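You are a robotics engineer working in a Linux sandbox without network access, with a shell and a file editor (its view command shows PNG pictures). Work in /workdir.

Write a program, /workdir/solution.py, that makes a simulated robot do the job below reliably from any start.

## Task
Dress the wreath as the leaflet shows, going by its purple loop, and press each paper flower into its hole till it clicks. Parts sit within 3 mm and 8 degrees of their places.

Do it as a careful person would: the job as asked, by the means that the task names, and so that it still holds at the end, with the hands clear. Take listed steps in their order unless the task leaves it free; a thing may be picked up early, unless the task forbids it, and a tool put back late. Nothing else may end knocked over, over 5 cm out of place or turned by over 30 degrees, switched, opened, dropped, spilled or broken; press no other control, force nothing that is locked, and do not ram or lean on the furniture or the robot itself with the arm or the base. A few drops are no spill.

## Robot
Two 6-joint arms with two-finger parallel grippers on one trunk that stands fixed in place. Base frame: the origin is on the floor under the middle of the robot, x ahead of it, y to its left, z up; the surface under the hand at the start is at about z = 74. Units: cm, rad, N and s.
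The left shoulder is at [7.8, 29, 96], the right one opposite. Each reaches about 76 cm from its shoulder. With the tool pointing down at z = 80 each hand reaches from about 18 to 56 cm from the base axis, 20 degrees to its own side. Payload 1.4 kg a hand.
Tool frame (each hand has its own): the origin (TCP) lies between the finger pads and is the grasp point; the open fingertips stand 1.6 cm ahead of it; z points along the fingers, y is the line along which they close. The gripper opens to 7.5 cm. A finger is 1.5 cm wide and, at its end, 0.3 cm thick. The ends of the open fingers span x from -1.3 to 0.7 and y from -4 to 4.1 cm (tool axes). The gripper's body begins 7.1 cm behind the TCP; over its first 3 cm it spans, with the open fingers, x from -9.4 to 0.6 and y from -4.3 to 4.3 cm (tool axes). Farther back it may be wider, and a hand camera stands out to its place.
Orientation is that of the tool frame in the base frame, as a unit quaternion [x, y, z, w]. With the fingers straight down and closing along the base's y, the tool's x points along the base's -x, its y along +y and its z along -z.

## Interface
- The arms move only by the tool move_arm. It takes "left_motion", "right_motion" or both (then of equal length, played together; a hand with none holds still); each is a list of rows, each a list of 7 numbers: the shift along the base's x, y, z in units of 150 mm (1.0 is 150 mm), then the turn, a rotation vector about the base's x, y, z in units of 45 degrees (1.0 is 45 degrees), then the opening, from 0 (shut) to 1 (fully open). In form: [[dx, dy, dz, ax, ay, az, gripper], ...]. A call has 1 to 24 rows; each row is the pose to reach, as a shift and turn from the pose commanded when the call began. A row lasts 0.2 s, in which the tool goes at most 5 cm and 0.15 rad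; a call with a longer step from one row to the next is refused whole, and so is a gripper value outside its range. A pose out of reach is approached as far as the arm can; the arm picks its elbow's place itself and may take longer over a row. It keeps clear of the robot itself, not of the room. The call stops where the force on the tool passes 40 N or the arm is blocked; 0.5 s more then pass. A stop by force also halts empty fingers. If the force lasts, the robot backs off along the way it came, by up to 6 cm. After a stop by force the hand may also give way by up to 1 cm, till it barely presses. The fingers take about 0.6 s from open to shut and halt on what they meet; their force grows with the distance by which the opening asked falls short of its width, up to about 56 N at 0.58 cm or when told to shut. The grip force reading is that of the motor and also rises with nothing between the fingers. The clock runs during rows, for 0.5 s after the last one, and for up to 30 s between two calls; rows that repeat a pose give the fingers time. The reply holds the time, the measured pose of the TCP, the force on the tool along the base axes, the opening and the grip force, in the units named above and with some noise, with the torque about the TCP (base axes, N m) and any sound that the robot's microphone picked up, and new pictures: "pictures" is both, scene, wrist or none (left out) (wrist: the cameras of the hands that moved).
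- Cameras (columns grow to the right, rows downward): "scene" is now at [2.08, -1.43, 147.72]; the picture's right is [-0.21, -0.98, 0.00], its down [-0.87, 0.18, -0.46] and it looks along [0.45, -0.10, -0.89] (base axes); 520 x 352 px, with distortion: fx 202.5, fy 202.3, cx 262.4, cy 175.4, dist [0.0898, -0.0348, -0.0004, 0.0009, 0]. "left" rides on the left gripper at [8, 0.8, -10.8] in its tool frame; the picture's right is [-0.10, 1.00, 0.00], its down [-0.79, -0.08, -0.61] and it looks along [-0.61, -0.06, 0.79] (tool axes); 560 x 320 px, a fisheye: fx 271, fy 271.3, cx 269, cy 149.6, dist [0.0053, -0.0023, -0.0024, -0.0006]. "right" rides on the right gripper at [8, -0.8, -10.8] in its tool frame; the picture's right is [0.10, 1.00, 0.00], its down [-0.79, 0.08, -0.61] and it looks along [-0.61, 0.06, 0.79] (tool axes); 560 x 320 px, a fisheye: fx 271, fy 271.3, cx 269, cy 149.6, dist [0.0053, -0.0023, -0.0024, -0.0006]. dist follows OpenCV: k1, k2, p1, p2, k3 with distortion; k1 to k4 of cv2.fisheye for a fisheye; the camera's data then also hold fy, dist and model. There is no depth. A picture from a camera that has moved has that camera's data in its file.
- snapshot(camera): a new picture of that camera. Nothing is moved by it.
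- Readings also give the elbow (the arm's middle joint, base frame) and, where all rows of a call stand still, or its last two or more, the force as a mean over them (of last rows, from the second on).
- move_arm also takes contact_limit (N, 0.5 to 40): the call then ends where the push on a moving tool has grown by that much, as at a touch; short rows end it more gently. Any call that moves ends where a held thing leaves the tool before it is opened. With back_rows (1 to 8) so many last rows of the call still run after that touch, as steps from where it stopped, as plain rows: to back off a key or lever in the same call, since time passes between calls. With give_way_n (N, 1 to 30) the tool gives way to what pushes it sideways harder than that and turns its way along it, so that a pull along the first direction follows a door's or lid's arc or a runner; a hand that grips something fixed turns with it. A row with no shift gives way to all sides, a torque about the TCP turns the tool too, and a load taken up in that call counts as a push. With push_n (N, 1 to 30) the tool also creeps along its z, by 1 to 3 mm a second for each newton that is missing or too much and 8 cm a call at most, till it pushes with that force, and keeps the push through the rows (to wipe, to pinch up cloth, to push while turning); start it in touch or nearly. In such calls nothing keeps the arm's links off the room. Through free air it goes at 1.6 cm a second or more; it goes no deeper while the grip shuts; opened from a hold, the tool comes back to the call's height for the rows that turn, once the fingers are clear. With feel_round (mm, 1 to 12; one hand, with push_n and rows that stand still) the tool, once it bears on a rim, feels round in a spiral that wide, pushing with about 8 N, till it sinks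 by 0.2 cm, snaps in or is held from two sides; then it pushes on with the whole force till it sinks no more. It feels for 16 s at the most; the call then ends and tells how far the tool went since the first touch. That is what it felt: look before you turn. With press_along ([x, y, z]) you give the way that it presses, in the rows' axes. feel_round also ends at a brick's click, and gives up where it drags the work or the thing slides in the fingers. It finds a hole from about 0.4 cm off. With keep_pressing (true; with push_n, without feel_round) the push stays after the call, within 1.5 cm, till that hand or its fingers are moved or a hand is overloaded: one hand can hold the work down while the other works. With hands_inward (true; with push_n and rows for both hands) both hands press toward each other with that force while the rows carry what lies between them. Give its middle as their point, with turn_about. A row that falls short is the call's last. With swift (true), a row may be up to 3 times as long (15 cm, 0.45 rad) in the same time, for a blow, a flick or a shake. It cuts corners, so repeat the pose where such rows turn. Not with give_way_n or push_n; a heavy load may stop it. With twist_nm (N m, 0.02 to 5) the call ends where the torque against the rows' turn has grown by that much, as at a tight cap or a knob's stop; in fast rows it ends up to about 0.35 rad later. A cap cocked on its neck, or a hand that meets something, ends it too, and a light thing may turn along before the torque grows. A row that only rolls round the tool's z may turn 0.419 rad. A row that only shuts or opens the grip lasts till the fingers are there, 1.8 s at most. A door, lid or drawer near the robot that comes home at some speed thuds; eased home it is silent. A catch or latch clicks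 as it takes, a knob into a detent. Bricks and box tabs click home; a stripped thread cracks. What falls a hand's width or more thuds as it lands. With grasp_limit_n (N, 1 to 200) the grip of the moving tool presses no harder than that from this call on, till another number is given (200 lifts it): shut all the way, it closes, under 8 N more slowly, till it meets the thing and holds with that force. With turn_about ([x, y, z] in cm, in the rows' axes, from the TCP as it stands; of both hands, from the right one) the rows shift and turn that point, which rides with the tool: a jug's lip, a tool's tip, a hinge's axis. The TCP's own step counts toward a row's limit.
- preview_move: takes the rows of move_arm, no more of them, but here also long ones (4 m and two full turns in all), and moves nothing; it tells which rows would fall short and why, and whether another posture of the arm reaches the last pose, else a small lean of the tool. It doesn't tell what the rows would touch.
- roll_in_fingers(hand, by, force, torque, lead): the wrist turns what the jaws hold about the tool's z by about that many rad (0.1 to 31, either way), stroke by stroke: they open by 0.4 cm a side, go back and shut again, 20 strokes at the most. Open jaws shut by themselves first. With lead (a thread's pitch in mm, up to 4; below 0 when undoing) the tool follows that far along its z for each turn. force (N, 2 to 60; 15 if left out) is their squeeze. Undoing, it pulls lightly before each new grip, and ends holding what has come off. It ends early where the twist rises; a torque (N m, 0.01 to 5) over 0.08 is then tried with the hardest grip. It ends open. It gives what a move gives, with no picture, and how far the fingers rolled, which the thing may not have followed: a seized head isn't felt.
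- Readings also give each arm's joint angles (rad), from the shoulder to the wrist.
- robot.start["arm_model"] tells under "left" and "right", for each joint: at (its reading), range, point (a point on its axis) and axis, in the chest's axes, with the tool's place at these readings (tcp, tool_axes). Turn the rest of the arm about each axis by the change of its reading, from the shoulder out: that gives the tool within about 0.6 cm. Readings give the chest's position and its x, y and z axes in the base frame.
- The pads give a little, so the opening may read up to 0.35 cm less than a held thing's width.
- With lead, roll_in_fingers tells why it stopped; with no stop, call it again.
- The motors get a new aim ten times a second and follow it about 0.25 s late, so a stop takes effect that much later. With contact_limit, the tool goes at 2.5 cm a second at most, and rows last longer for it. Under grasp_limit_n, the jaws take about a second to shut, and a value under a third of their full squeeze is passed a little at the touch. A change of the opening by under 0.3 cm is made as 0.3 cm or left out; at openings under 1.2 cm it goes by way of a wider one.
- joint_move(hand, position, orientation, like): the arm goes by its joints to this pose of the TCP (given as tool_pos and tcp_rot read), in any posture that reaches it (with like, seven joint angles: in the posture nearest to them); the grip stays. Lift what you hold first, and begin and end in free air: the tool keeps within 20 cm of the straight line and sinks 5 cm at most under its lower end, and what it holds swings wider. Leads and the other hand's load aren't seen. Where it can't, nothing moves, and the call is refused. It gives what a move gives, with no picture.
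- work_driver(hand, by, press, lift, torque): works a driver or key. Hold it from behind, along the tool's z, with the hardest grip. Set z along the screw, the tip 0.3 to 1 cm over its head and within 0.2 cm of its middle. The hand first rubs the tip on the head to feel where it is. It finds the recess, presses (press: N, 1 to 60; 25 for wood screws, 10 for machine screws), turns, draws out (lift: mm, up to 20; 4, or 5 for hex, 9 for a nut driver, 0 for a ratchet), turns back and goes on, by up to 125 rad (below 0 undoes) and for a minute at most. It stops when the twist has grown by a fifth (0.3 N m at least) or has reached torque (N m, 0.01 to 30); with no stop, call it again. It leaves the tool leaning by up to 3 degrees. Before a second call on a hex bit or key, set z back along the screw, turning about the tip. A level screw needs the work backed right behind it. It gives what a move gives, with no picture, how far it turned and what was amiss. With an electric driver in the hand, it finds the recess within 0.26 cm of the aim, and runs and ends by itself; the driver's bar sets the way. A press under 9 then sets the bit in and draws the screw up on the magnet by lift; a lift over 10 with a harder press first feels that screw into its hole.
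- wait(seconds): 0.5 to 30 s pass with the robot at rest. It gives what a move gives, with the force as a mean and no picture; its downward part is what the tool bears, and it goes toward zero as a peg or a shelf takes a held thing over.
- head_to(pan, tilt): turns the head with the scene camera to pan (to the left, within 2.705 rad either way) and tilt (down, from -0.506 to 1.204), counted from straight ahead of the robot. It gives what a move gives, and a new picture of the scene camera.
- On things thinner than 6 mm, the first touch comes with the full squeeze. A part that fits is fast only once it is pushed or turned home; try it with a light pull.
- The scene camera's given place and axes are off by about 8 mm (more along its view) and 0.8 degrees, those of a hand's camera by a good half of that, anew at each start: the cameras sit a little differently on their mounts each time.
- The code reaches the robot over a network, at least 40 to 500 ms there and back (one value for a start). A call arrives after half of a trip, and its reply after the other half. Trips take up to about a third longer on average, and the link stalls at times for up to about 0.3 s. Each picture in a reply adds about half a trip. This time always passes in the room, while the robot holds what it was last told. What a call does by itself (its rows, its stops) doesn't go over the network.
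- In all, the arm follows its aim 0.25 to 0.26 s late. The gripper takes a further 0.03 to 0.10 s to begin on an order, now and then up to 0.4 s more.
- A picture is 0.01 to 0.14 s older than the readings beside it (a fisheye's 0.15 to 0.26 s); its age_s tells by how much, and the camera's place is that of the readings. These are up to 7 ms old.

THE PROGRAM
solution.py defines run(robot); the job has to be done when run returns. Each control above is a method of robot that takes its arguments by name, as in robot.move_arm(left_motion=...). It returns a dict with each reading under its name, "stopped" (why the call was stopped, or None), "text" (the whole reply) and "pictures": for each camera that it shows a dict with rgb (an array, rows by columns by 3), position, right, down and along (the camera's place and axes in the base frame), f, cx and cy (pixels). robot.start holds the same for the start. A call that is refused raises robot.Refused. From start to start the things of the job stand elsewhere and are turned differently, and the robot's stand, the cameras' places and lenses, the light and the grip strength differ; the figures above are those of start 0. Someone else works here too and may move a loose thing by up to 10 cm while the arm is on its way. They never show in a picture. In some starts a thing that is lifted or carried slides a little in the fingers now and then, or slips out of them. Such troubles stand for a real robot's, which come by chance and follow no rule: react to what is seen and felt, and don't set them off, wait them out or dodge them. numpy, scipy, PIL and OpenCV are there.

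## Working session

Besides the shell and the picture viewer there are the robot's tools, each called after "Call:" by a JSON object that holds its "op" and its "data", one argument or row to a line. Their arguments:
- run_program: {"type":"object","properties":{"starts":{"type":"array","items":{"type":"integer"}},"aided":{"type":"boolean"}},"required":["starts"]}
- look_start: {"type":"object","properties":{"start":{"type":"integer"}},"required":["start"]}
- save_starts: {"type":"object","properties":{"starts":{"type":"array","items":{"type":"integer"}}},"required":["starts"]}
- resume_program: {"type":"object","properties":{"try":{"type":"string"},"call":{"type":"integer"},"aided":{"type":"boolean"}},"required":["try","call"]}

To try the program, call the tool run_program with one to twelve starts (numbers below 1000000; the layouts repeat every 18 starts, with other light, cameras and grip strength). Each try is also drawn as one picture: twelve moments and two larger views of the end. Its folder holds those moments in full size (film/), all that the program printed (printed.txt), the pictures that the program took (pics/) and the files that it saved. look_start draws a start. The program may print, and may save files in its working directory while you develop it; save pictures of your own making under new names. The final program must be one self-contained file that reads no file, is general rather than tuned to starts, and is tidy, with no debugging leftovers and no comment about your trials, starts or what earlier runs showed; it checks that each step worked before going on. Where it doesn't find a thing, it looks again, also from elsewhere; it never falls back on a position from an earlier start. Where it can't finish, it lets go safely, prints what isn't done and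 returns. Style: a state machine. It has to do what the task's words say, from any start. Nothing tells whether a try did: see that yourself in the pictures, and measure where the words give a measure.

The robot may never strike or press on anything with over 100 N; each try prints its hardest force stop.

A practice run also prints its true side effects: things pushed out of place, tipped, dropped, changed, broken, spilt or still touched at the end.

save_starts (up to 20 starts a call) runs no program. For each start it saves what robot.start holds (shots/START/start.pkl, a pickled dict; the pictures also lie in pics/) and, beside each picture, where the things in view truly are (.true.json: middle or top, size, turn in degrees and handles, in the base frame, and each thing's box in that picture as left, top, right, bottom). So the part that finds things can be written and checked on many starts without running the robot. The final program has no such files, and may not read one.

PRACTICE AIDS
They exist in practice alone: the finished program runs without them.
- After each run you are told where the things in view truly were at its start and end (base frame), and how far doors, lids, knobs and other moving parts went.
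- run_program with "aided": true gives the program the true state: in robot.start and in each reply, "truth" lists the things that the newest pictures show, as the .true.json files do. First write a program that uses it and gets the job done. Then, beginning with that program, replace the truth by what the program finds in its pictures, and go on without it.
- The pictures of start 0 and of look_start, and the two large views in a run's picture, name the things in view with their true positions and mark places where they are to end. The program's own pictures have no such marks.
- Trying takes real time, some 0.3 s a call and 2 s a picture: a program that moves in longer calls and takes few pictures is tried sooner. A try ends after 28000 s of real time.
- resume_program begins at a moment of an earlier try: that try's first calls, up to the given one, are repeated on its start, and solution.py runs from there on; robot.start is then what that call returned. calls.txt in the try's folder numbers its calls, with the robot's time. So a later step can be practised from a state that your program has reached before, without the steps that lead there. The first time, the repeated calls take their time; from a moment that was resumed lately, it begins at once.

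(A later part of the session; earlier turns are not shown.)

```bash
cd /workdir && cat src/p1_geometry.py src/p2_camera.py
```

```text
"""Dress a wreath with paper flowers as its leaflet shows.

The head's camera finds the wreath, its loop, the leaflet's pattern and the loose flowers, and each arm is calibrated
on the wreath's eyelets. For each flower the state machine in Job then goes

    survey -> inspect -> plan -> take -> carry -> approach -> thread -> press -> release -> survey

with side ways for a flower that cannot be seen (sweep) or lies in a tight place (drag), a grip that does not suit the
hole (lay_down) and a wreath that has been moved (find_wreath).
Only a click counts as done.

Lengths are in cm and angles in rad, in the base frame unless another is named.
"""

import copy
import functools
import itertools
import re
from collections import namedtuple
from dataclasses import dataclass

import numpy as np
import cv2
from scipy.optimize import least_squares
from scipy.spatial.transform import Rotation

SIDES = ("left", "right")
UP = np.array([0.0, 0.0, 1.0])
RANDOM = np.random.default_rng(0)

# Sizes of the work, in cm.
TABLE_Z = 74.0
PLATE_BOTTOM, PLATE_TOP = 79.4, 87.3
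RING_TOP = TABLE_Z + 1.9
RING_RADIUS = 10.8
HOLES = 15
EYELET_WIDTH = 1.3
PEG = 1.4
BOARD_TOP = TABLE_Z + 2.2
BOARD_HALF = np.array([13.5, 6.0])
BOARD_PITCH = 7.5

# Profiles are rows of height over the peg's tip and radius.
PEG_PROFILE = np.array([[0, 0.12], [0.15, 0.21], [0.35, 0.27], [1.0, 0.27]])
COLLAR_PROFILE = np.array([[1.47, 0.59], [1.75, 0.6]])
CALYX_PROFILE = np.array([[PEG, 0.45], [2.4, 0.93]])

# A kind of flower: its bloom as seen, the height and width of the bloom's widest ring, its whole height,
# and the tilts at which it comes to rest when it falls onto its peg and when it falls away from it.
Kind = namedtuple("Kind", "bloom waist width height lying sideways")
ROSE = Kind(np.array([[2.24, 0.94], [3.33, 1.72], [3.92, 1.75], [4.53, 0.72]]), 3.6, 3.8, 4.7, 1.1, 1.76)
KINDS = {"red": ROSE, "white": ROSE,
         "pink": Kind(np.array([[2.53, 1.32], [3.03, 2.08], [3.88, 2.28], [4.9, 0.95]]), 3.5, 4.7, 5.0, 0.98, np.pi),
         "blue": Kind(np.array([[2.48, 1.49], [3.46, 2.17], [4.3, 2.04], [5.1, 1.03]]), 3.6, 4.5, 5.2, 0.98, np.pi),
         "yellow": Kind(np.array([[2.32, 1.57], [2.5, 1.72], [3.35, 1.46], [4.15, 0.76]]), 2.7, 3.8, 4.4, 0.91, 1.99)}

# Colours as their shares of red and blue, once the table's wood has been brought to WOOD.
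WOOD = np.array([153.0, 125.0, 86.0])
TINTS = {"pink": (0.45, 0.33), "blue": (0.22, 0.45), "yellow": (0.50, 0.08), "red": (0.63, 0.20),
         "white": (0.335, 0.325), "purple": (0.33, 0.44), "green": (0.31, 0.21),
         "wood": (0.425, 0.235), "shaded wood": (0.49, 0.18), "shaded pink": (0.58, 0.31)}

# In the tool frame: the tips of the fully open fingers, and where the shut ones press.
FINGERTIPS = np.array([[0.3, -3.9, 1.65], [0.3, 3.9, 1.65]])
PRESSING_POINT = np.array([0.6, 0, 1.6])


# ---------------------------------------------------------------- geometry

def rot(axis, angle):
    """Rotation matrices about a coordinate axis (0, 1 or 2)."""
    angle = np.asarray(angle, float)
    i, j = (axis + 1) % 3, (axis + 2) % 3
    R = np.zeros(angle.shape + (3, 3))
    R[..., axis, axis] = 1
    R[..., i, i] = R[..., j, j] = np.cos(angle)
    R[..., j, i] = np.sin(angle)
    R[..., i, j] = -np.sin(angle)
    return R


def turn(vector):
    return Rotation.from_rotvec(vector).as_matrix()


def apply(R, v):
    return (R @ np.asarray(v, float)[..., None])[..., 0]


def norm(v):
    return np.linalg.norm(v, axis=-1)


def unit(v):
    return v / np.maximum(norm(v), 1e-9)[..., None]


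def wrap(angle):
    return (angle + np.pi) % (2 * np.pi) - np.pi


def bearing(v):
    return np.arctan2(v[..., 1], v[..., 0])


def grid(*axes):
    return [a.ravel() for a in np.meshgrid(*axes, indexing="ij")]


def lifted(xy, z):
    return np.concatenate([xy, np.broadcast_to(np.asarray(z, float)[..., None], xy.shape[:-1] + (1,))], -1)


def placed(pose, xy):
    """Points of a flat thing, for poses given as x, y and yaw."""
    return pose[..., None, :2] + xy @ rot(2, -pose[..., 2])[..., :2, :2]


def circle(radii, count):
    radius, angle = grid(radii, np.arange(count) * 2 * np.pi / count)
    return np.c_[radius * np.cos(angle), radius * np.sin(angle)]


def search(cost, low, high, count=1500):
    """The cheapest parameters between two bounds, and their cost. The cost takes a row for each candidate."""
    low, high = np.array(low, float), np.array(high, float)
    x = RANDOM.uniform(low, high, (count, len(low)))
    for spread, kept in ((0.08, 30), (0.04, 15), (0.015, 8), (0.005, 4), (0.002, 2)):
        best = x[np.argsort(cost(x))[:kept]]
        x = np.repeat(best, 40, 0)
        x = np.vstack([best, np.clip(x + spread * (high - low) * RANDOM.normal(size=x.shape), low, high)])
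    costs = cost(x)
    return x[costs.argmin()], costs.min()


def stance(heading, lean):
    """Tool axes with a level closing line. The fingers lean toward the heading; the camera trails."""
    return rot(2, heading) @ rot(1, np.pi - np.asarray(lean))


def hand_parts(opening):
    """Corners of the two fingers and of the palm, in the tool frame."""
    finger = np.array([[0.8, 0, 1.7], [0.8, 0.3, 1.7], [-0.5, 0, 1.7], [-0.5, 0.3, 1.7], [0.8, 1.7, -4], [0.8, 1.9, -7],
                       [0.8, 0, -7], [-7, 0, -5.5], [-7, 1.7, -5.5]]) + [0, opening / 2, 0]
    return [finger, finger * [1, -1, 1], np.stack(grid([-9.4, 0.8], [-5.5, 0, 5.5], [-11, -6.1]), -1)]


class Chain:
    """Closed-form kinematics of one arm, for arrays of poses.

    The six angles are: heading, shoulder, elbow and wrist pitch, wrist swing, roll."""

    USED = [0, 1, 3, 4, 5, 6]

    def __init__(self, start, side):
        model = start["arm_model"][side]
        chest, axes = np.array(start["chest position"]), np.array(start["chest axes"]).T
        point = np.array(model["point"])[self.USED] @ axes.T + chest
        axis = np.array(model["axis"])[self.USED] @ axes.T
        R = Rotation.from_matrix(axes @ np.array(model["tool_axes"]).T).as_matrix()
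        wrist = point[5] + axis[5] * ((point[4] - point[5]) @ axis[5])
        self.base = np.r_[point[0, :2], point[1, 2]]
        self.offset = norm(point[1] - self.base)
        self.tool = R.T @ (axes @ np.array(model["tcp"]) + chest - wrist)
        heading = bearing(wrist - self.base)
        plane = rot(2, heading)
        links = np.diff(np.vstack([point[1:4], wrist]), axis=0) @ plane
        self.lengths = np.hypot(links[:, 0], links[:, 2])
        upper, fore, _ = np.arctan2(links[:, 0], links[:, 2])
        pitch, swing, roll = self._wrist_angles(plane.T @ R)
        at = np.array([heading, upper, fore - upper, pitch - fore, swing, roll])
        own_axes = np.array([UP] + [plane[:, 1]] * 3 + [(plane @ rot(1, pitch))[:, 0], R[:, 2]])
        self.sign = np.sign((own_axes * axis).sum(1))
        self.zero = at - self.sign * np.array(model["at"])[self.USED]
        self.limits = np.sort(np.array(model["range"])[self.USED] * self.sign[:, None] + self.zero[:, None])
        self.limits[2, 0] = 0.15  # a straight elbow is singular

    @staticmethod
    def _wrist_angles(M):
        return (np.arctan2(M[..., 0, 2], M[..., 2, 2]) % (2 * np.pi),
                -np.arcsin(np.clip(M[..., 1, 2], -1, 1)), np.arctan2(M[..., 1, 0], M[..., 1, 1]))

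    def angles(self, readings):
        return np.array(readings)[self.USED] * self.sign + self.zero

    def joints(self, a):
        """Places of the elbow, the wrist's pitch joint and the wrist's centre."""
        pitch = np.cumsum(a[..., 1:4], -1)
        r = self.offset + np.cumsum(self.lengths * np.sin(pitch), -1)
        z = np.cumsum(self.lengths * np.cos(pitch), -1)
        return self.base + np.stack([r * np.cos(a[..., :1]), r * np.sin(a[..., :1]), z], -1)

    def forward(self, a):
        R = rot(2, a[..., 0]) @ rot(1, a[..., 1:4].sum(-1)) @ rot(0, a[..., 4]) @ rot(2, a[..., 5])
        return self.joints(a)[..., 2, :] + R @ self.tool, R

    def inverse(self, p, R):
        w = p - R @ self.tool - self.base
        heading = bearing(w)
        pitch, swing, roll = self._wrist_angles(rot(2, -heading) @ R)
        l1, l2, l3 = self.lengths
        r = norm(w[..., :2]) - self.offset - l3 * np.sin(pitch)
        z = w[..., 2] - l3 * np.cos(pitch)
        elbow = np.arccos(np.clip((r * r + z * z - l1 * l1 - l2 * l2) / (2 * l1 * l2), -1, 1))
        upper = np.arctan2(r, z) - np.arctan2(l2 * np.sin(elbow), l1 + l2 * np.cos(elbow))
        return np.stack([heading, upper, elbow, pitch - upper - elbow, swing, roll], -1)

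    def room(self, a):
        """Angle left to the nearest joint limit; negative out of reach."""
        return np.minimum(a - self.limits[:, 0], self.limits[:, 1] - a).min(-1)

    def load(self, a):
        """Rough gravity torques (N m) on the joints."""
        s = np.sin(np.cumsum(a[..., 1:4], -1))
        wrist = 1.1 * s[..., 2] + 0.5 * s[..., 2] * np.cos(a[..., 4])
        elbow = wrist + 4.8 * s[..., 1]
        none = np.zeros_like(wrist)
        return np.stack([none, elbow + 8.1 * s[..., 0], elbow, wrist, none, none], -1)


# ---------------------------------------------------------------- pictures

def balance(rgb):
    """Scale the channels so that the table's wood has one colour in every picture."""
    sample = rgb[::3, ::3].reshape(-1, 3) + 0.5
    red, blue = sample[:, 0] / sample[:, 1], sample[:, 2] / sample[:, 1]
    wood = (red > 1.08) & (red < 1.6) & (blue > 0.48) & (blue < 0.8) & (sample[:, 1] > 40)
    if wood.sum() < 200:
        return rgb.astype(np.float32)
    seen = np.array([np.median(red[wood]), 1, np.median(blue[wood])]) * np.median(sample[wood, 1])
    return (rgb * WOOD / seen).astype(np.float32)


def tints(rgb):
    """How much each pixel belongs to each named colour."""
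    rgb = cv2.GaussianBlur(rgb, (0, 0), 0.6)
    total = rgb.sum(-1) + 15
    chroma = (rgb[..., ::2] + 5) / total[..., None]
    off = chroma[..., None, :] - np.array(list(TINTS.values()), np.float32)
    far = (off * off).sum(-1) + off.sum(-1) ** 2
    share = np.exp((far.min(-1, keepdims=True) - far) / 0.004)
    shares = dict(zip(TINTS, np.moveaxis(share / share.sum(-1, keepdims=True), -1, 0)))
    dark = np.clip((290 - total) / 80, 0, 1)
    straw = np.clip((0.21 - chroma[..., 1]) / 0.025, 0, 1) * np.clip((0.46 - chroma[..., 0]) / 0.02, 0, 1) * (1 - dark)
    wood = shares["wood"] + shares["shaded wood"]
    shares.update(white=shares["white"] * np.clip((total - 130) / 120, 0, 1), pink=shares["pink"] + shares["shaded pink"],
                  yellow=shares["yellow"] + straw * wood, wood=(1 - straw) * wood, calyx=shares["green"] * dark)
    return shares


def sample(image, pixels):
    flat = pixels.reshape(-1, pixels.shape[-2], 2).astype(np.float32)
    return cv2.remap(image, flat, None, cv2.INTER_LINEAR).reshape(pixels.shape[:-1] + image.shape[2:])


class View:
    """A picture with its lens and the best known pose of its camera."""

    def __init__(self, picture, arm=None):
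        self.rgb = balance(picture["rgb"])
        self.focal = np.array([picture["f"], picture["fy"]])
        self.centre = np.array([picture["cx"], picture["cy"]])
        self.dist = np.array(picture["dist"])
        self.fisheye = picture["model"] == "fisheye"
        self.position = np.array(picture["position"], float)
        self.axes = np.array([picture["right"], picture["down"], picture["along"]], float).T
        self.arm = arm
        if arm:
            self.angles, self.heading, self.opening = arm.angles, arm.heading.copy(), arm.opening
            self.place()

    def place(self):
        self.position, self.axes = self.arm.camera(self.angles, self.heading)

    def tints(self):
        return tints(self.rgb)

    def clear(self):
        """1 where the picture shows the room, 0 where the camera's own hand may be."""
        mask = np.ones(self.rgb.shape[:2], np.float32)
        if self.arm:
            place, axes = self.arm.camera_mount()
            for part in hand_parts(self.opening):
                hull = cv2.convexHull(self.pixels((part - place) @ axes).astype(np.int32))
                cv2.fillConvexPoly(mask, hull, 0)
        return cv2.erode(mask, np.ones((7, 7)))

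    def _distort(self, xy):
        r2, k = (xy * xy).sum(-1, keepdims=True), self.dist
        if self.fisheye:
            return xy * (1 + r2 * (k[0] + r2 * (k[1] + r2 * (k[2] + r2 * k[3]))))
        return xy * (1 + r2 * (k[0] + r2 * k[1])) + 2 * xy * (xy @ k[[3, 2]])[..., None] + r2 * k[[3, 2]]

    def pixels(self, v):
        """Pixels of points given in the camera's axes."""
        if self.fisheye:
            r = np.maximum(norm(v[..., :2]), 1e-9)
            xy = v[..., :2] * (np.minimum(np.arctan2(r, v[..., 2]), 1.6) / r)[..., None]
        else:
            xy = np.clip(v[..., :2] / np.maximum(v[..., 2:], 1e-3), -1.5, 1.5)
        return self._distort(xy) * self.focal + self.centre

    def project(self, points):
        return self.pixels((points - self.position) @ self.axes)

    def rays(self, pixels):
        """Unit rays through pixels, in the base frame."""
        seen = (np.asarray(pixels, float) - self.centre) / self.focal
        xy = seen.copy()
        for _ in range(8):
            xy += seen - self._distort(xy)
        r = norm(xy)[..., None]
        v = np.concatenate([xy * np.sinc(r / np.pi), np.cos(r)] if self.fisheye else [xy, np.ones_like(r)], -1)
        return unit(v) @ self.axes.T

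    def on_level(self, pixels, z):
        d = self.rays(pixels)
        return self.position + d * (z - self.position[2]) / np.minimum(d[..., 2:], -0.02)

    def inside(self, pixels, margin=0):
        size = np.array(self.rgb.shape[1::-1])
        return ((pixels >= margin) & (pixels < size - 1 - margin)).all(-1)


def find_eyelets(view):
    """Pixels of the round brass islands in the wreath's green."""
    zoom = 3
    r, g, b = cv2.split(cv2.resize(cv2.GaussianBlur(view.rgb, (0, 0), 0.5), None, fx=zoom, fy=zoom, interpolation=cv2.INTER_CUBIC))
    green = (g - r > 0.05 * (g + r + 10)) & (g > 1.15 * b)
    count, labels, stats, centres = cv2.connectedComponentsWithStats((~green).astype(np.uint8), connectivity=4)
    found = []
    for i in range(1, count):
        x, y, w, h, area = stats[i]
        if not 60 < area < 9000 or min(w, h) < 5 or min(x, y) == 0 or x + w == r.shape[1] or y + h == r.shape[0]:
            continue
        spread = np.sqrt(np.linalg.eigvalsh(np.cov(np.nonzero(labels[y:y + h, x:x + w] == i))))
        pixel = (centres[i] - 1) / zoom
        width = 4 * spread[1] / zoom / view.focal[0] * norm(view.on_level(pixel, RING_TOP) - view.position)
        if area > 0.95 * 4 * np.pi * spread.prod() and 0.75 < width / EYELET_WIDTH < 1.35:
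            found.append(pixel)
    return np.array(found).reshape(-1, 2)
```

```bash
cd /workdir && cat src/p4_wreath.py src/p5_flowers.py
```

```text
# ---------------------------------------------------------------- wreath and calibration

PITCH = 2 * np.pi / HOLES


def hole_places(ring):
    """The holes, clockwise from the loop, of a ring given as x, y and the loop's bearing."""
    a = ring[2] - PITCH * (np.arange(HOLES) + 0.5)
    return np.c_[ring[0] + RING_RADIUS * np.cos(a), ring[1] + RING_RADIUS * np.sin(a), np.full(HOLES, RING_TOP)]


def number_eyelets(view, loop):
    """Pixels and numbers of the eyelets in a view of most of the ring, wherever that lies."""
    pixels = find_eyelets(view)
    if len(pixels) < 7:
        return None
    P = view.on_level(pixels, RING_TOP)[:, :2]
    trios = P[np.array(list(itertools.combinations(range(len(P)), 3)))]
    chords = trios[:, 1:] - trios[:, :1]
    centres = trios[:, 0] + apply(np.linalg.pinv(chords), (chords ** 2).sum(-1) / 2)
    radii = norm(centres - trios[:, 0])
    misses = np.abs(norm(P - centres[:, None]) - radii[:, None])
    best = np.argmin(np.minimum(misses, 0.7).sum(1) + 99 * (np.abs(radii / RING_RADIUS - 1) > 0.2))
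    near = misses[best] < 0.9
    pixels, steps = pixels[near], (loop - bearing(P[near] - centres[best])) / PITCH - 0.5
    phase = np.angle(np.exp(2j * np.pi * steps).sum()) / (2 * np.pi)
    numbers = np.round(steps - phase).astype(int) % HOLES
    ring = np.r_[centres[best], loop - phase * PITCH]
    while len(numbers) >= 7:
        holes = hole_places(ring)[numbers] - view.position
        fit = least_squares(lambda x: (view.pixels((holes - x[:3]) @ turn(x[3:]) @ view.axes) - pixels).ravel(),
                            np.zeros(6), loss="soft_l1", f_scale=0.5)
        errors = norm(fit.fun.reshape(-1, 2))
        if errors.max() < 0.8:
            return pixels, numbers, ring
        pixels, numbers = np.delete(pixels, errors.argmax(), 0), np.delete(numbers, errors.argmax())
    return None


def find_fingertips(views):
    """Pixels of the two open fingertips: what stays grey while the background changes."""
    arm, view, zoom = views[0].arm, views[0], 4
    place, axes = arm.mount
    stack = np.array([v.rgb for v in views], np.float32)
    warmth = np.median((stack.max(-1) - stack[..., 2]) / (stack.max(-1) + 10), 0)
    tips = []
    for tip in FINGERTIPS:
        guess = view.pixels((tip - place) @ axes)
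        back = unit(view.pixels((tip - [0, 0, 1.5] - place) @ axes) - guess)
        x, y = (guess - 36).astype(int)
        crop = cv2.resize(warmth[y:y + 90, x:x + 72], None, fx=zoom, fy=zoom, interpolation=cv2.INTER_CUBIC)
        _, labels, stats, _ = cv2.connectedComponentsWithStats((crop < np.percentile(crop, [5, 60]).mean()).astype(np.uint8))
        finger = (np.argwhere(labels == 1 + stats[1:, 4].argmax())[:, ::-1] - 1.5) / zoom + [x, y]
        depth = finger @ back
        end = np.sort(depth)[8]
        middle = finger[depth < end + 4].mean(0)
        tips.append(middle + back * (end - middle @ back))
    return np.array(tips)


def fit_arm(arm, sights, tips=None):
    """Fit an arm's errors to sights of the ring: (view, pixels, numbers, ring as first seen).

    The ring may have been moved once between two of them. Gives its last pose and the misfit in pixels."""
    count = len(arm.SPREAD)
    usual = arm.chain.inverse(np.array([32.0, 20.0 * arm.sense, 92.0]), stance(0.0, 0.0))

    def misses(x, moved_at):
        errors, out = x[:count] * arm.SPREAD, []
        for i, (view, pixels, numbers, _) in enumerate(sights):
            position, axes = arm.camera(view.angles, view.heading, errors)
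            ring = x[count:count + 3] + (x[count + 3:] if i < moved_at else 0)
            miss = view.pixels((hole_places(ring)[numbers] - position) @ axes) - pixels
            out.append((miss - 0.8 * miss.mean(0)).ravel() / 0.3)
        if tips is not None:
            place, axes = arm.camera_mount(errors)
            out.append((sights[0][0].pixels((FINGERTIPS - place) @ axes) - tips).ravel() / 1.5)
        out.append((arm.pose(usual, 0.0, errors)[0] - arm.chain.forward(usual)[0]) / 0.6)  # the readings' own claim
        return np.concatenate(out + [x[:count], x[count + 3:] * [0.1, 0.1, 10]])

    def fit(moved_at):
        start = np.r_[arm.errors / arm.SPREAD, sights[-1][3], 0, 0, 0]
        return least_squares(misses, start, args=(moved_at,), max_nfev=15)

    best = fit(0)
    if np.mean(best.fun ** 2) > 1.5:
        best = min([best] + [fit(i) for i in range(1, len(sights))], key=lambda f: f.cost + 30 * f.x[-3:].any())
    arm.errors = best.x[:count] * arm.SPREAD
    return best.x[count:count + 3], np.sqrt(np.mean(best.fun ** 2))


# ---------------------------------------------------------------- flowers

def direction(tilt, azimuth):
    return np.stack([np.sin(tilt) * np.cos(azimuth), np.sin(tilt) * np.sin(azimuth), np.cos(tilt)], -1)


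def lathe(profile, tip, axis, count=16):
    """Points on the circles of a profile, for one pose or an array of them."""
    side = unit(np.cross(axis, [0.8, 0.6, 0.1]))[..., None, :]
    height, angle = grid(np.arange(len(profile)), np.arange(count) * 2 * np.pi / count)
    spokes = np.cos(angle)[:, None] * side + np.sin(angle)[:, None] * np.cross(axis[..., None, :], side)
    return tip[..., None, :] + profile[height, :1] * axis[..., None, :] + profile[height, 1:] * spokes


class Glimpse:
    """The part of a view that shows one flower."""

    SPOTS = np.stack(grid(*[np.linspace(-3.2, 3.2, 33)] * 2), -1)  # cm, across the line of sight
    NORMALS = rot(2, np.arange(32) * np.pi / 16)[:, :2, 0].T

    def __init__(self, view, colour, guess, doubt=0.1, reaches=(3.2, 2.8, 2.6, 2.6, 2.6)):
        self.kind, self.eye = KINDS[colour], view.position
        self.doubt = doubt  # how far off the camera's pose may be
        self.range = norm(guess - self.eye)
        tint = view.tints[colour] * view.clear
        for reach in reaches:
            self.ray = unit(guess - self.eye)
            self.across = np.linalg.svd(self.ray[None])[2][1:]
            pixels = view.project(guess + self.SPOTS @ self.across)
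            bloom = sample(tint, pixels) ** 3 * (norm(self.SPOTS) < reach)
            guess = guess + bloom @ self.SPOTS @ self.across / (bloom.sum() + 0.1)
        self.clear = sample(view.clear, pixels)
        self.seen = np.array([sample(view.tints[name], pixels) for name in (colour, "calyx")]) * self.clear
        self.good = 30 < bloom.sum() < 500 and self.clear[norm(self.SPOTS) < 2].mean() > 0.6

    def cover(self, points, swell=0.0):
        """The silhouette of the points' convex hull, widened by the swell."""
        flat = self.range * ((points - self.eye) @ self.across.T) / ((points - self.eye) @ self.ray)[..., None]
        outside = (self.SPOTS @ self.NORMALS - (flat @ self.NORMALS).max(-2, keepdims=True)).max(-1)
        return 0.5 - 0.5 * np.tanh((outside - swell) / 0.2)

    def draw(self, waist, axis, swell=0.0):
        """Where bloom and calyx would show, for flowers in these poses."""
        tip = waist - self.kind.waist * axis
        bloom, calyx = self.cover(lathe(self.kind.bloom, tip, axis), swell), self.cover(lathe(CALYX_PROFILE, tip, axis))
        below = 0.5 + 0.5 * np.tanh(axis @ self.ray / 0.1)[..., None]
        return np.stack([bloom * (1 - calyx * below), calyx * (1 - bloom * (1 - below))], -2) * self.clear


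def fit_flower(glimpses, guess, oddness):
    """The waist and axis that explain the glimpses best, allowing for how odd a pose is.

    Also gives how far the last glimpse is off, and how much of the drawing shows in the worst one."""
    across = np.vstack([g.across for g in glimpses])
    sights = np.concatenate([g.across @ g.eye for g in glimpses])
    waist = np.linalg.solve(across.T @ across + 0.003 * np.eye(3), sights @ across + 0.003 * guess)
    slips = sights - across @ waist  # each view may be a little off
    seen, doubts = np.array([g.seen for g in glimpses]), np.repeat([g.doubt for g in glimpses], 2)

    def draw(waist, axis, swell, slips):
        return np.stack([g.draw(waist + slip @ g.across, axis, swell) for g, slip in zip(glimpses, slips.reshape(-1, 2))], -3)

    def misses(x):
        return np.r_[(draw(x[:3], unit(x[3:6]), x[6], x[7:]) - seen).ravel(),
                     (x[:3] - guess) / 3, 10 * (norm(x[3:6]) - 1), x[6] / 0.3, x[7:] / doubts]

    count = np.arange(150)
    axes = direction(np.arccos(1 - count / 74.5), 2.4 * count)
    costs = ((draw(waist, axes, 0.0, slips) - seen) ** 2).sum((1, 2, 3))
    first = axes[costs.argmin()]
    second = axes[np.argmin(costs + 1e6 * (axes @ first > 0.8))]
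    fits = [least_squares(misses, np.r_[waist, axis, 0, slips], max_nfev=12, ftol=1e-3) for axis in (first, second, UP)]
    x = min(fits, key=lambda fit: fit.cost + oddness(fit.x[:3], unit(fit.x[3:6]))).x
    drawn = draw(x[:3], unit(x[3:6]), x[6], x[7:])
    return x[:3], unit(x[3:6]), x[-2:] @ across[-2:], ((drawn * seen).sum((1, 2)) / (drawn ** 2).sum((1, 2))).min()


def outline(pixels, spacing=1.0):
    """Evenly spaced points round a convex hull, with their outward normals."""
    hull = cv2.convexHull(pixels.astype(np.float32))[:, 0]
    hull = np.vstack([hull, hull[:1]])
    run = np.r_[0, np.cumsum(norm(np.diff(hull, axis=0)))]
    at = np.arange(0, run[-1], spacing)
    points = np.c_[np.interp(at, run, hull[:, 0]), np.interp(at, run, hull[:, 1])]
    along = unit(np.roll(points, -1, 0) - np.roll(points, 1, 0))
    return points, along[:, ::-1] * [1, -1]


def landmarks(view, tip, axis):
    """Pixels of a peg's tip and of the point of its collar's rim that is nearest to the camera."""
    toward = view.position - tip
    rim = tip + COLLAR_PROFILE[0] @ [axis, unit(toward - (toward @ axis) * axis)]
    return view.project(np.array([tip, rim]))


def locate_peg(view, tip, axis, reach=8):
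    """The landmarks of a peg near where it is expected, from the edges of collar and peg, and their strength."""
    r, g, b = cv2.split(cv2.GaussianBlur(view.rgb, (0, 0), 0.6))
    image = np.dstack([np.sqrt(r + g + b) / 5, 10 * (g - r) / (g + r + 20), 6 * (g - b) / (g + b + 20)])
    end, rim = landmarks(view, tip, axis)
    up = unit(rim - end)

    def edges(profile):
        points, normals = outline(view.project(lathe(profile, tip, axis)))
        lower = normals @ up < 0.3
        return points[lower], normals[lower]

    def steps(points, normals):
        return sample(image, points + normals) - sample(image, points - normals)

    points, normals = edges(COLLAR_PROFILE)
    shifts = np.stack(grid(*[np.arange(-reach, reach + 0.1, 0.5)] * 2), -1)
    shift = shifts[np.argmax(np.tanh(steps(points + shifts[:, None], normals)[..., 0]).mean(1) - 0.002 * norm(shifts) ** 2)]
    points, normals = edges(PEG_PROFILE)
    share = np.clip((rim - points) @ up / (norm(rim - end) - 3), 0, 1)[:, None]
    across, swing, along = grid(np.arange(-1.5, 1.6, 0.5), np.arange(-3, 3.1, 0.25), np.arange(-7, 5.1, 0.25))
    side = up[::-1] * [1, -1]
    moved = points + shift + (across[:, None, None] + swing[:, None, None] * share) * side + along[:, None, None] * share * up
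    inside = sample(image, moved - 1.5 * normals)[..., 1:]  # a peg has one hue throughout
    strength = (np.tanh(norm(steps(moved, normals))) - 0.6 * np.tanh(norm(inside - inside.mean(1, keepdims=True)))).mean(1)
    best = np.argmax(strength - 0.01 * across ** 2 - 0.002 * swing ** 2 - 0.0005 * along ** 2)
    return np.array([end + (across[best] + swing[best]) * side + along[best] * up, rim]) + shift, strength[best]


def leafiness(view):
    r, g, _ = cv2.split(view.rgb)
    return np.clip(10 * (g - r) / (g + r + 10), 0, 1)


def locate_eyelet(view, hole, tip, axis, reach):
    """The middle of the eyelet near a place, behind a held flower, and how much of its rim shows."""
    green = leafiness(view)
    image = np.dstack([green, 1 - green])
    for profile in (PEG_PROFILE + [-0.05, 0.06], np.vstack([PEG_PROFILE[2:] + [0, 0.06], COLLAR_PROFILE]), CALYX_PROFILE):
        cv2.fillConvexPoly(image, cv2.convexHull(view.project(lathe(profile, tip, axis)).round().astype(np.int32)), (0, 0))
    spots = lifted(np.stack(grid(*[np.arange(-reach, reach, 0.04)] * 2), -1), 0)
    spots = spots[norm(spots) < reach]
    probes = hole + spots[:, None] + lifted(circle([0.75, 0.53, 0.15], 24), 0)
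    around, rim, middle = np.split(sample(image, view.project(probes)), 3, axis=1)
    fit = (around[..., 0] * rim[..., 1]).mean(1) * (1 - middle[..., 0].mean(1))
    best = np.argmax(fit - 0.1 * (norm(spots) / reach) ** 2)
    return hole + spots[best], fit[best]
```

```bash
cd /workdir && cat src/p6_survey.py src/p7_world.py
```

```text
# ---------------------------------------------------------------- the table, as seen from above

STEP = 0.25
PLAN = np.stack(np.meshgrid(np.arange(10, 100, STEP), np.arange(-90, 90, STEP), indexing="ij"), -1)


def from_above(view, image, z):
    """An image of the view, laid flat at this height."""
    return sample(image, view.project(lifted(PLAN, z)))


def on_plan(image, xy):
    return sample(image, (xy - PLAN[0, 0])[..., ::-1] / STEP)


def blur(image, cm):
    return cv2.GaussianBlur(image, (0, 0), cm / STEP)


def disc(cm):
    return cv2.getStructuringElement(cv2.MORPH_ELLIPSE, (int(cm / STEP) | 1,) * 2)


def opened(mask, cm):
    """What is left of a mask without its parts narrower than this."""
    return cv2.morphologyEx(mask.astype(np.uint8), cv2.MORPH_OPEN, disc(cm))


def patches(mask):
    """The connected parts of a mask, largest first."""
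    _, labels, stats, _ = cv2.connectedComponentsWithStats(mask.astype(np.uint8))
    return (labels == 1 + i for i in np.argsort(-stats[1:, 4]))


def peaks(image, level, reach):
    """Indices of an image's local maxima over a level, highest first."""
    found = np.argwhere((image > level) & (image >= cv2.dilate(image, disc(2 * reach))))
    return found[np.argsort(-image[tuple(found.T)])]


def find_ring(view, last=None):
    """The wreath's x, y and the bearing of its loop."""
    cover = blur(from_above(view, 1 - view.tints["wood"] + view.tints["green"], RING_TOP), 0.5)
    band, bare = circle([8.5, 10.8, 13], 24), circle([3, 6, 17.5], 24)
    centre, cost = search(lambda x: (on_plan(cover, x[:, None] + bare) - on_plan(cover, x[:, None] + band)).mean(1),
                          [20, -50], [75, 50])
    r, g, b = cv2.split(view.rgb)
    purple = np.clip(20 * np.min([r - g, b - g, 2 * b - 1.7 * r], 0) / (r + g + b + 15), 0, 1)  # also where it blends with wood
    purple = blur(from_above(view, purple, RING_TOP - 0.7), 1.0) * (np.abs(norm(PLAN - centre) - 16.5) < 3)
    if cost > -0.5 or (purple.max() < 0.1 and last is None):
        return None
    if purple.max() < 0.1:
        return np.r_[centre, last[2]]
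    near = norm(PLAN - PLAN[tuple(peaks(purple, 0, 1)[0])]) < 4
    return np.r_[centre, bearing(purple[near] @ (PLAN[near] - centre))]


def read_leaflet(view, ring):
    """The colours that the leaflet shows, clockwise from its loop, or None."""
    up, y = np.meshgrid(np.arange(42, -6, -STEP), np.arange(60, -60, -STEP), indexing="ij")
    pixels = view.project(np.dstack([ring[0] + 25 + 0.35 * up, ring[1] + y, TABLE_Z + 0.94 * up]))
    r, g, b = cv2.split(blur(sample(view.rgb, pixels), 0.25) + 1)
    shares = {colour: blur(sample(view.tints[colour], pixels), 0.5) for colour in KINDS}
    leaves = cv2.morphologyEx(((g > r) & (g > 1.2 * b)).astype(np.uint8), cv2.MORPH_CLOSE, disc(4))
    for patch in itertools.islice(patches(leaves), 3):
        inside = cv2.fillConvexPoly(np.zeros(up.shape, np.float32), cv2.convexHull(np.argwhere(patch.T)), 1)
        discs = [spot[::-1] for colour in KINDS if colour != "white"
                 for spot in peaks(blur(shares[colour] * inside, 0.5), 0.3, 1.2)]
        if len(discs) < 8:
            continue
        centre, size, angle = cv2.fitEllipse(np.array(discs, np.float32))
        frame = rot(2, np.radians(angle))[:2, :2]
        shape = frame @ np.diag(size) @ frame.T / 2
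        around = circle([1.3, 1.45, 1.6], 120)
        purple = sample(blur(np.minimum(r, b) / g, 0.8), centre + around @ shape).reshape(3, -1).sum(0)
        loop = bearing(around[purple.argmax()])
        steps = (bearing((discs - np.array(centre)) @ np.linalg.inv(shape)) - loop) / PITCH - 0.5
        phase = np.exp(2j * np.pi * steps).mean()
        angles = loop + PITCH * (np.arange(HOLES) + 0.5 + np.angle(phase) / (2 * np.pi))
        spots = centre + np.c_[np.cos(angles), np.sin(angles)] @ shape
        read = np.array([sample(share, spots) for share in shares.values()])
        if phase.real > 0.4 and read.max(0).min() > 0.4:
            return [list(KINDS)[i] for i in read.argmax(0)]
    return None


def find_furnishings(view, ring):
    """Masks of the table's top and of the tall things at its back, and boxes round these.

    A box is x, y, yaw, half length, half width and top."""
    wood = from_above(view, view.tints["wood"] * (view.rgb.sum(-1) > 130), TABLE_Z) > 0.8
    wreath = norm(PLAN - ring[:2]) < 18
    top = next(patch for patch in patches(opened(wood | wreath, 3)) if patch[wreath].any())
    table = cv2.fillConvexPoly(np.zeros(top.shape, np.uint8), cv2.convexHull(np.argwhere(top.T)), 1)
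    things = cv2.morphologyEx((~wood & ~wreath).astype(np.uint8), cv2.MORPH_CLOSE, disc(1.5)) * table
    tall, boxes = np.zeros_like(table), []
    for leaflet in itertools.islice(patches(cv2.morphologyEx(things, cv2.MORPH_OPEN, np.ones((int(16 / STEP) | 1,) * 2))), 1):
        x, y = PLAN[leaflet].T
        foot = y[x < x.min() + 4]
        boxes += [[x.min() + back + 8, (foot.min() + foot.max()) / 2, 0, 8, np.ptp(foot) / 2, TABLE_Z + top]
                  for back, top in ((0.5, 6), (2, 15), (4.5, 32))]  # it leans back
        tall[leaflet] = 1
    for patch in patches(opened(things > cv2.dilate(tall, disc(2)), 5.3)):
        if PLAN[patch][:, 0].max() > ring[0] + 35:
            centre, size, angle = cv2.minAreaRect(PLAN[patch].astype(np.float32))
            boxes.append([*centre, np.radians(angle), size[0] / 2, size[1] / 2, TABLE_Z + 10])
            tall |= cv2.dilate(patch.astype(np.uint8), disc(3)) & things
    return table, tall, np.array(boxes).reshape(-1, 6)


BOARD_HOLES = BOARD_PITCH * np.stack(grid([-1.5, -0.5, 0.5, 1.5], [-0.5, 0.5]), -1)


def board_marks(view):
    """Two maps at the boards' height: the redder wood that they are made of, and dark dots."""
    r, g, b = cv2.split(blur(from_above(view, view.rgb, BOARD_TOP), 0.2) + 5)
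    wood = from_above(view, view.tints["wood"] * view.clear, BOARD_TOP) > 0.9
    wood = cv2.erode(wood.astype(np.float32), disc(1))
    red = np.log(r / g) - 0.45 * np.log(g / b)
    red = np.clip((red - blur(red * wood, 8) / (blur(wood, 8) + 1e-3)) / 0.05, -1, 1) * wood
    light = np.log(r + g + b)
    around = np.min([np.roll(light, shift, (0, 1)) for shift in circle([0.8 / STEP], 8).round().astype(int)], 0)
    return blur(red, 0.3), blur(np.clip((around - light) / 0.15, 0, 1) * (blur(wood, 1) > 0.5), 0.25)


def shows_hole(view, place):
    """Whether a board has an empty hole at this place."""
    return on_plan(board_marks(view)[1], place[:2] + circle([0, 0.3, 0.6], 8)).max() > 0.2


def sharpen_board(dots, board):
    """A board's pose, drawn to the holes that show."""
    def cost(x):
        return 0.01 * norm((x - board) * [1, 1, 30]) ** 2 - on_plan(dots, placed(x, BOARD_HOLES)).sum(1)

    return search(cost, board - [2, 2, 0.1], board + [2, 2, 0.1], 3000)[0]


def find_boards(view, table, known):
    """The poses of the two boards. A known pose stands unless another fits much better."""
    red, dots = board_marks(view)
    near_dots, boards = blur(cv2.dilate(dots, disc(1.5)), 0.5), []
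    inner = np.stack(grid(np.linspace(-12.5, 12.5, 9), [-5, 0, 5]), -1)
    outer = np.vstack([np.stack(grid(np.linspace(-12, 12, 9), [-7, 7]), -1), np.stack(grid([-15.5, 15], [-4, 0, 4]), -1)])

    def cost(x):
        taken = sum(9 * (norm(x[:, :2] - board[:2]) < 24) for board in boards)
        return taken + sum(weight * on_plan(image, placed(x, points)).mean(1) for weight, image, points in
                           ((1, red, outer), (-1, red * table, inner), (-3, near_dots * table, BOARD_HOLES)))

    for _ in range(2):
        poses = np.array([search(cost, [20, -60, -1.6], [70, 60, 1.6], 30000)[0], *known])
        costs = cost(poses) - 0.4 * (np.arange(len(poses)) > 0)
        if costs.min() < -0.6:
            boards.append(sharpen_board(dots, poses[costs.argmin()]))
    return boards


def behind_body(view, z, margin):
    """Where the robot's own body hides this level from the camera."""
    points = lifted(PLAN, z)
    return body_distance(points + (view.position - points) * min(1, (PLATE_TOP - z) / (view.position[2] - z))) < margin


def find_blooms(view, allowed):
    """Strength, colour and place of every spot that looks like a bloom."""
    z, found = TABLE_Z + 2.8, []
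    clear = from_above(view, view.clear, z) * ~behind_body(view, z, 0.4)
    fringe = blur(from_above(view, view.tints["purple"] + view.tints["blue"], z), 1.5)  # these mix with wood to grey
    for colour in KINDS:
        tint = (from_above(view, view.tints[colour], z) * clear).astype(np.float32)
        spot = blur(tint, 1.0) - (2.0 * blur(tint, 3.0) + fringe if colour == "white" else 0.6 * blur(tint, 3.0))
        found += [(spot[i, j], colour, lifted(PLAN[i, j], z)) for i, j in peaks(spot, 0.15, 2.2) if allowed[i, j]]
    return sorted(found, key=lambda bloom: -bloom[0])


# ---------------------------------------------------------------- what is known of the table

@dataclass(eq=False)
class Flower:
    """A flower on the table, or in the tool's frame while it is held."""

    colour: str
    waist: np.ndarray  # the middle of its widest ring
    axis: np.ndarray = None  # from peg to bloom; None till a hand's camera has seen it
    tries: int = 0

    @property
    def kind(self):
        return KINDS[self.colour]

    @property
    def tip(self):
        return self.waist - self.kind.waist * self.axis

    def moved(self, x):
        """This flower, shifted and turned about its waist by six numbers."""
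        return Flower(self.colour, self.waist + x[:3], turn(x[3:]) @ self.axis, self.tries)

    def distance(self, points):
        """Hands come from above, so the room under the bloom counts as taken."""
        kind, d = self.kind, points - self.waist
        if self.axis is None:
            return norm(lifted(d[..., :2], np.maximum(d[..., 2], 0))) - kind.width / 2 - 1.0
        d = np.stack([d, lifted(d[..., :2], np.maximum(d[..., 2], 0))])
        along = d @ self.axis
        out = norm(d - along[..., None] * self.axis)
        crown = kind.height - kind.waist - 0.7
        return np.minimum(beyond(out - kind.width / 2 + 0.5, np.maximum(-along, along - crown)).min(0) - 0.5,
                          beyond(out[0] - 0.6, np.abs(along[0] + kind.waist / 2) - kind.waist / 2))


def beyond(*past):
    """Distance from a block, given how far a point lies past each of its bounds."""
    past = np.stack(past, -1)
    return norm(np.maximum(past, 0)) + np.minimum(past.max(-1), 0)


def box_distance(box, points):
    q = np.abs((points[..., :2] - box[:2]) @ rot(2, box[2])[:2, :2]) - box[3:5]
    return beyond(q[..., 0], q[..., 1], points[..., 2] - box[5])


def body_distance(points):
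    """Distance from the plate that carries the arms, and from their shoulders."""
    x, y, z = points[..., 0], np.abs(points[..., 1]), points[..., 2]
    plate = beyond(x - 16.3, y - 44.2, np.maximum(z - PLATE_TOP, PLATE_BOTTOM - z))
    return np.minimum(plate, beyond(np.hypot(x - 6, y - 30) - 6, z - 102))


def resting_height(kind, tilt):
    """Height of a flower's waist over a level on which it rests at this tilt."""
    height, radius = np.vstack([[0, 0.1], kind.bloom + [0, 0.17], [kind.height, 0.7]]).T
    tilt = np.asarray(tilt)[..., None]
    return ((kind.waist - height) * np.cos(tilt) + radius * np.abs(np.sin(tilt))).max(-1)


class World:
    """Where the wreath, the flowers and the other things are."""

    def __init__(self):
        self.ring = self.pattern = self.table = self.allowed = None
        self.boxes, self.boards, self.flowers, self.decoys = [], [], [], []
        self.seated = set()

    @property
    def holes(self):
        return hole_places(self.ring)

    def free_holes(self, colour):
        return [k for k in range(HOLES) if self.pattern[k] == colour and k not in self.seated]

    def in_hole(self, k):
        return Flower(self.pattern[k], self.holes[k] + (KINDS[self.pattern[k]].waist - PEG) * UP, UP)

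    def missing(self):
        return HOLES - len(self.seated) - len(self.flowers)

    def ground(self, xy):
        """Height of the table or of the board under these points."""
        level = np.full(xy.shape[:-1], TABLE_Z)
        for board in self.boards:
            level[box_distance(np.r_[board, BOARD_HALF, 1], lifted(xy, 0)) < 0] = BOARD_TOP
        return level

    def distance(self, points):
        """Distance from the nearest thing on the table, exact up to a few cm."""
        gap = points[..., 2] - TABLE_Z
        for box in self.boxes:
            gap = np.minimum(gap, box_distance(box, points) - 1)
        low = points[..., 2] < TABLE_Z + 10
        points, least = points[low], gap[low]
        radius, over = norm(points[:, :2] - self.ring[:2]), points[:, 2] - RING_TOP
        ring, leaves = beyond(np.abs(radius - 11.5) - 4, over - 0.1), beyond(np.abs(radius - 15) - 1.4, over - 0.5)
        loop = np.r_[placed(self.ring, np.array([[16.5, 0]]))[0], self.ring[2], 2, 2, RING_TOP - 0.4]
        for box in [loop] + [np.r_[board, BOARD_HALF, BOARD_TOP] for board in self.boards]:
            least = np.minimum(least, box_distance(box, points))
        for flower in self.flowers + [self.in_hole(k) for k in self.seated]:
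            near = (np.abs(points[:, 0] - flower.waist[0]) < 8) & (np.abs(points[:, 1] - flower.waist[1]) < 8)
            least[near] = np.minimum(least[near], flower.distance(points[near]))
        gap[low] = np.min([least, ring, leaves], 0)
        return gap

    def level(self, point):
        """Height of what a flower at this point rests on."""
        return RING_TOP if abs(norm(point[:2] - self.ring[:2]) - RING_RADIUS) < 2 else self.ground(point[None, :2])[0]

    def planted(self, flower):
        """Whether a flower stands with its peg in a hole."""
        return flower.axis[2] > 0.95 and flower.tip[2] < self.level(flower.waist) - 0.6

    def rests(self, kind, waist):
        """The tilts at which a flower can rest here, and the heights of its waist."""
        tilts, level = np.array([0, kind.lying, kind.sideways, np.pi]), self.level(waist)
        return tilts, level + resting_height(kind, tilts) - PEG * (tilts == 0) * (level > TABLE_Z)

    def oddness(self, kind, waist, axis):
        """How unlike any way of resting a flower's pose is."""
        tilts, heights = self.rests(kind, waist)
        return min(10, np.min(((np.arccos(axis[2]) - tilts) / 0.17) ** 2 + ((waist[2] - heights) / 0.35) ** 2))

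    def settle(self, flower, ray):
        """Draw a flower, as fitted along this line of sight, to the nearest pose in which it can rest."""
        tilt = np.arccos(flower.axis[2])
        rest, height = min(zip(*self.rests(flower.kind, flower.waist)), key=lambda rest: abs(rest[0] - tilt))
        if abs(rest - tilt) < 0.3:
            rise = height - flower.waist[2]
            flower.axis = direction(rest, bearing(flower.axis))
            flower.waist = flower.waist - ray * 0.6 * rise * (abs(rise) < 0.9)

    def note_furnishings(self, view):
        table, tall, self.boxes = find_furnishings(view, self.ring)
        self.table = STEP * cv2.distanceTransform(table, cv2.DIST_L2, 3)
        front = behind_body(view, TABLE_Z, 4)
        self.allowed = (table | cv2.dilate(table * front, disc(16)) * front) * (PLAN[..., 0] < 83) > tall

    def note_blooms(self, view):
        """Bring the loose flowers up to date. Those that the scene camera should show and misses give way to new ones."""
        seated = [self.in_hole(k) for k in self.seated]
        ranks = {flower: 9 if view.arm or hiding(body_distance, flower, view.position) > 1 else 0.2 for flower in self.flowers}
        unseen = list(self.flowers)
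        for strength, colour, place in find_blooms(view, self.allowed):
            def offset(flower):
                return norm(view.on_level(view.project(flower.waist), place[2]) - place) + 9 * (flower.colour != colour)

            if (any(offset(flower) < 2 for flower in seated) or sum(norm((decoy - place)[:2]) < 2 for decoy in self.decoys) > 1
                    or (view.arm and norm(place - view.position) > 40)):
                continue
            flower = min(unseen, key=offset, default=None)
            if flower and offset(flower) < 3:
                unseen.remove(flower)
                if offset(flower) > 1.5:
                    flower.axis = None
            else:
                flower = Flower(colour, place)
            if flower.axis is None:
                flower.waist = place
            ranks[flower] = max(ranks.get(flower, 0), strength)
        ranked = sorted(ranks, key=ranks.get, reverse=True)
        self.flowers = [flower for colour in KINDS
                        for flower in [f for f in ranked if f.colour == colour][:len(self.free_holes(colour))]]

    def note_boards(self, view):
        dots = board_marks(view)[1]
        self.boards = [sharpen_board(dots, board) for board in self.boards]

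    def note_hole(self, k, seen):
        """Turn the ring a part of the way to where a hand's camera shows one of its holes."""
        self.ring = self.ring + [0, 0, 0.3 * wrap(bearing(seen[:2] - self.ring[:2]) - bearing(self.holes[k, :2] - self.ring[:2]))]

    def stray_leaves(self, view):
        """The share of the wreath's green that shows where the wreath is not taken to be."""
        green, radius = (from_above(view, view.tints["green"], RING_TOP) > 0.7) * self.allowed, norm(PLAN - self.ring[:2])
        green = opened(green * (radius < 26), 1)
        return green[np.abs(radius - 11.7) > 5].sum() / (green.sum() + 100)


def ring_level(view):
    """The height at which the ring's top appears in a close view, by the spacing of the nearest eyelets."""
    seen = view.on_level(find_eyelets(view), RING_TOP)
    seen = seen[norm(seen - view.position) < 24]
    scales = norm(seen[:, None] - seen)[np.triu_indices(len(seen), 1)] / (2 * RING_RADIUS * np.sin(PITCH / 2))
    drops = (1 / scales[np.abs(scales - 1) < 0.07] - 1) * (view.position[2] - RING_TOP)
    return RING_TOP - (drops.sum() + 0.07) / (len(drops) + 0.5)


def see_bloom(view, hold):
    """The held flower, moved to where the hand's camera shows its bloom."""
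    p, R = view.arm.pose()
    glimpse = Glimpse(view, hold.colour, p + R @ hold.waist, reaches=[0])
    hold = hold.moved(np.r_[0, -hold.waist[1], 0, 0, 0, 0])

    def misses(x):
        flower = hold.moved(x)
        return np.r_[(glimpse.draw(p + R @ flower.waist, R @ flower.axis) - glimpse.seen).ravel(), x * [7, 50, 7, 10, 36, 10]]

    return hold.moved(least_squares(misses, np.zeros(6), max_nfev=15, ftol=1e-3).x)


def see_hold(view, hold):
    hold = see_bloom(view, hold)
    return see_peg(view, hold, clarity=0.42) or hold


def see_peg(view, hold, clarity=0.25):
    """The held flower, turned and shifted so that its peg lies where it shows. None if it does not show clearly."""
    p, R = view.arm.pose()
    seen, strength = locate_peg(view, p + R @ hold.tip, R @ hold.axis)

    def misses(x):
        flower = hold.moved(x)
        off = landmarks(view, p + R @ flower.tip, R @ flower.axis) - seen
        return np.r_[off[0] / 0.1, off[1] / 0.6, x / [0.06, 0.06, 0.06, 0.08, 0.08, 0.08]]

    return hold.moved(least_squares(misses, np.zeros(6)).x) if strength > clarity else None


def see_contact(view, hold, hole):
    """How far beyond and beside the eyelet's middle the held flower's tip appears, and whether the ring hides it."""
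    p, R = view.arm.pose()
    tip, axis = p + R @ hold.tip, R @ hold.axis
    middle, _ = locate_eyelet(view, hole, tip, axis, 0.9)
    ahead, aside, _ = (view.on_level(view.project(tip), hole[2]) - middle) @ rot(2, bearing(hole - view.position))
    hidden = sample(leafiness(view), view.project(tip + np.outer([0.05, 0.1, 0.15], axis))).mean() > 0.5
    return ahead, aside, hidden and ahead < -0.55 and abs(aside) < 0.35
```

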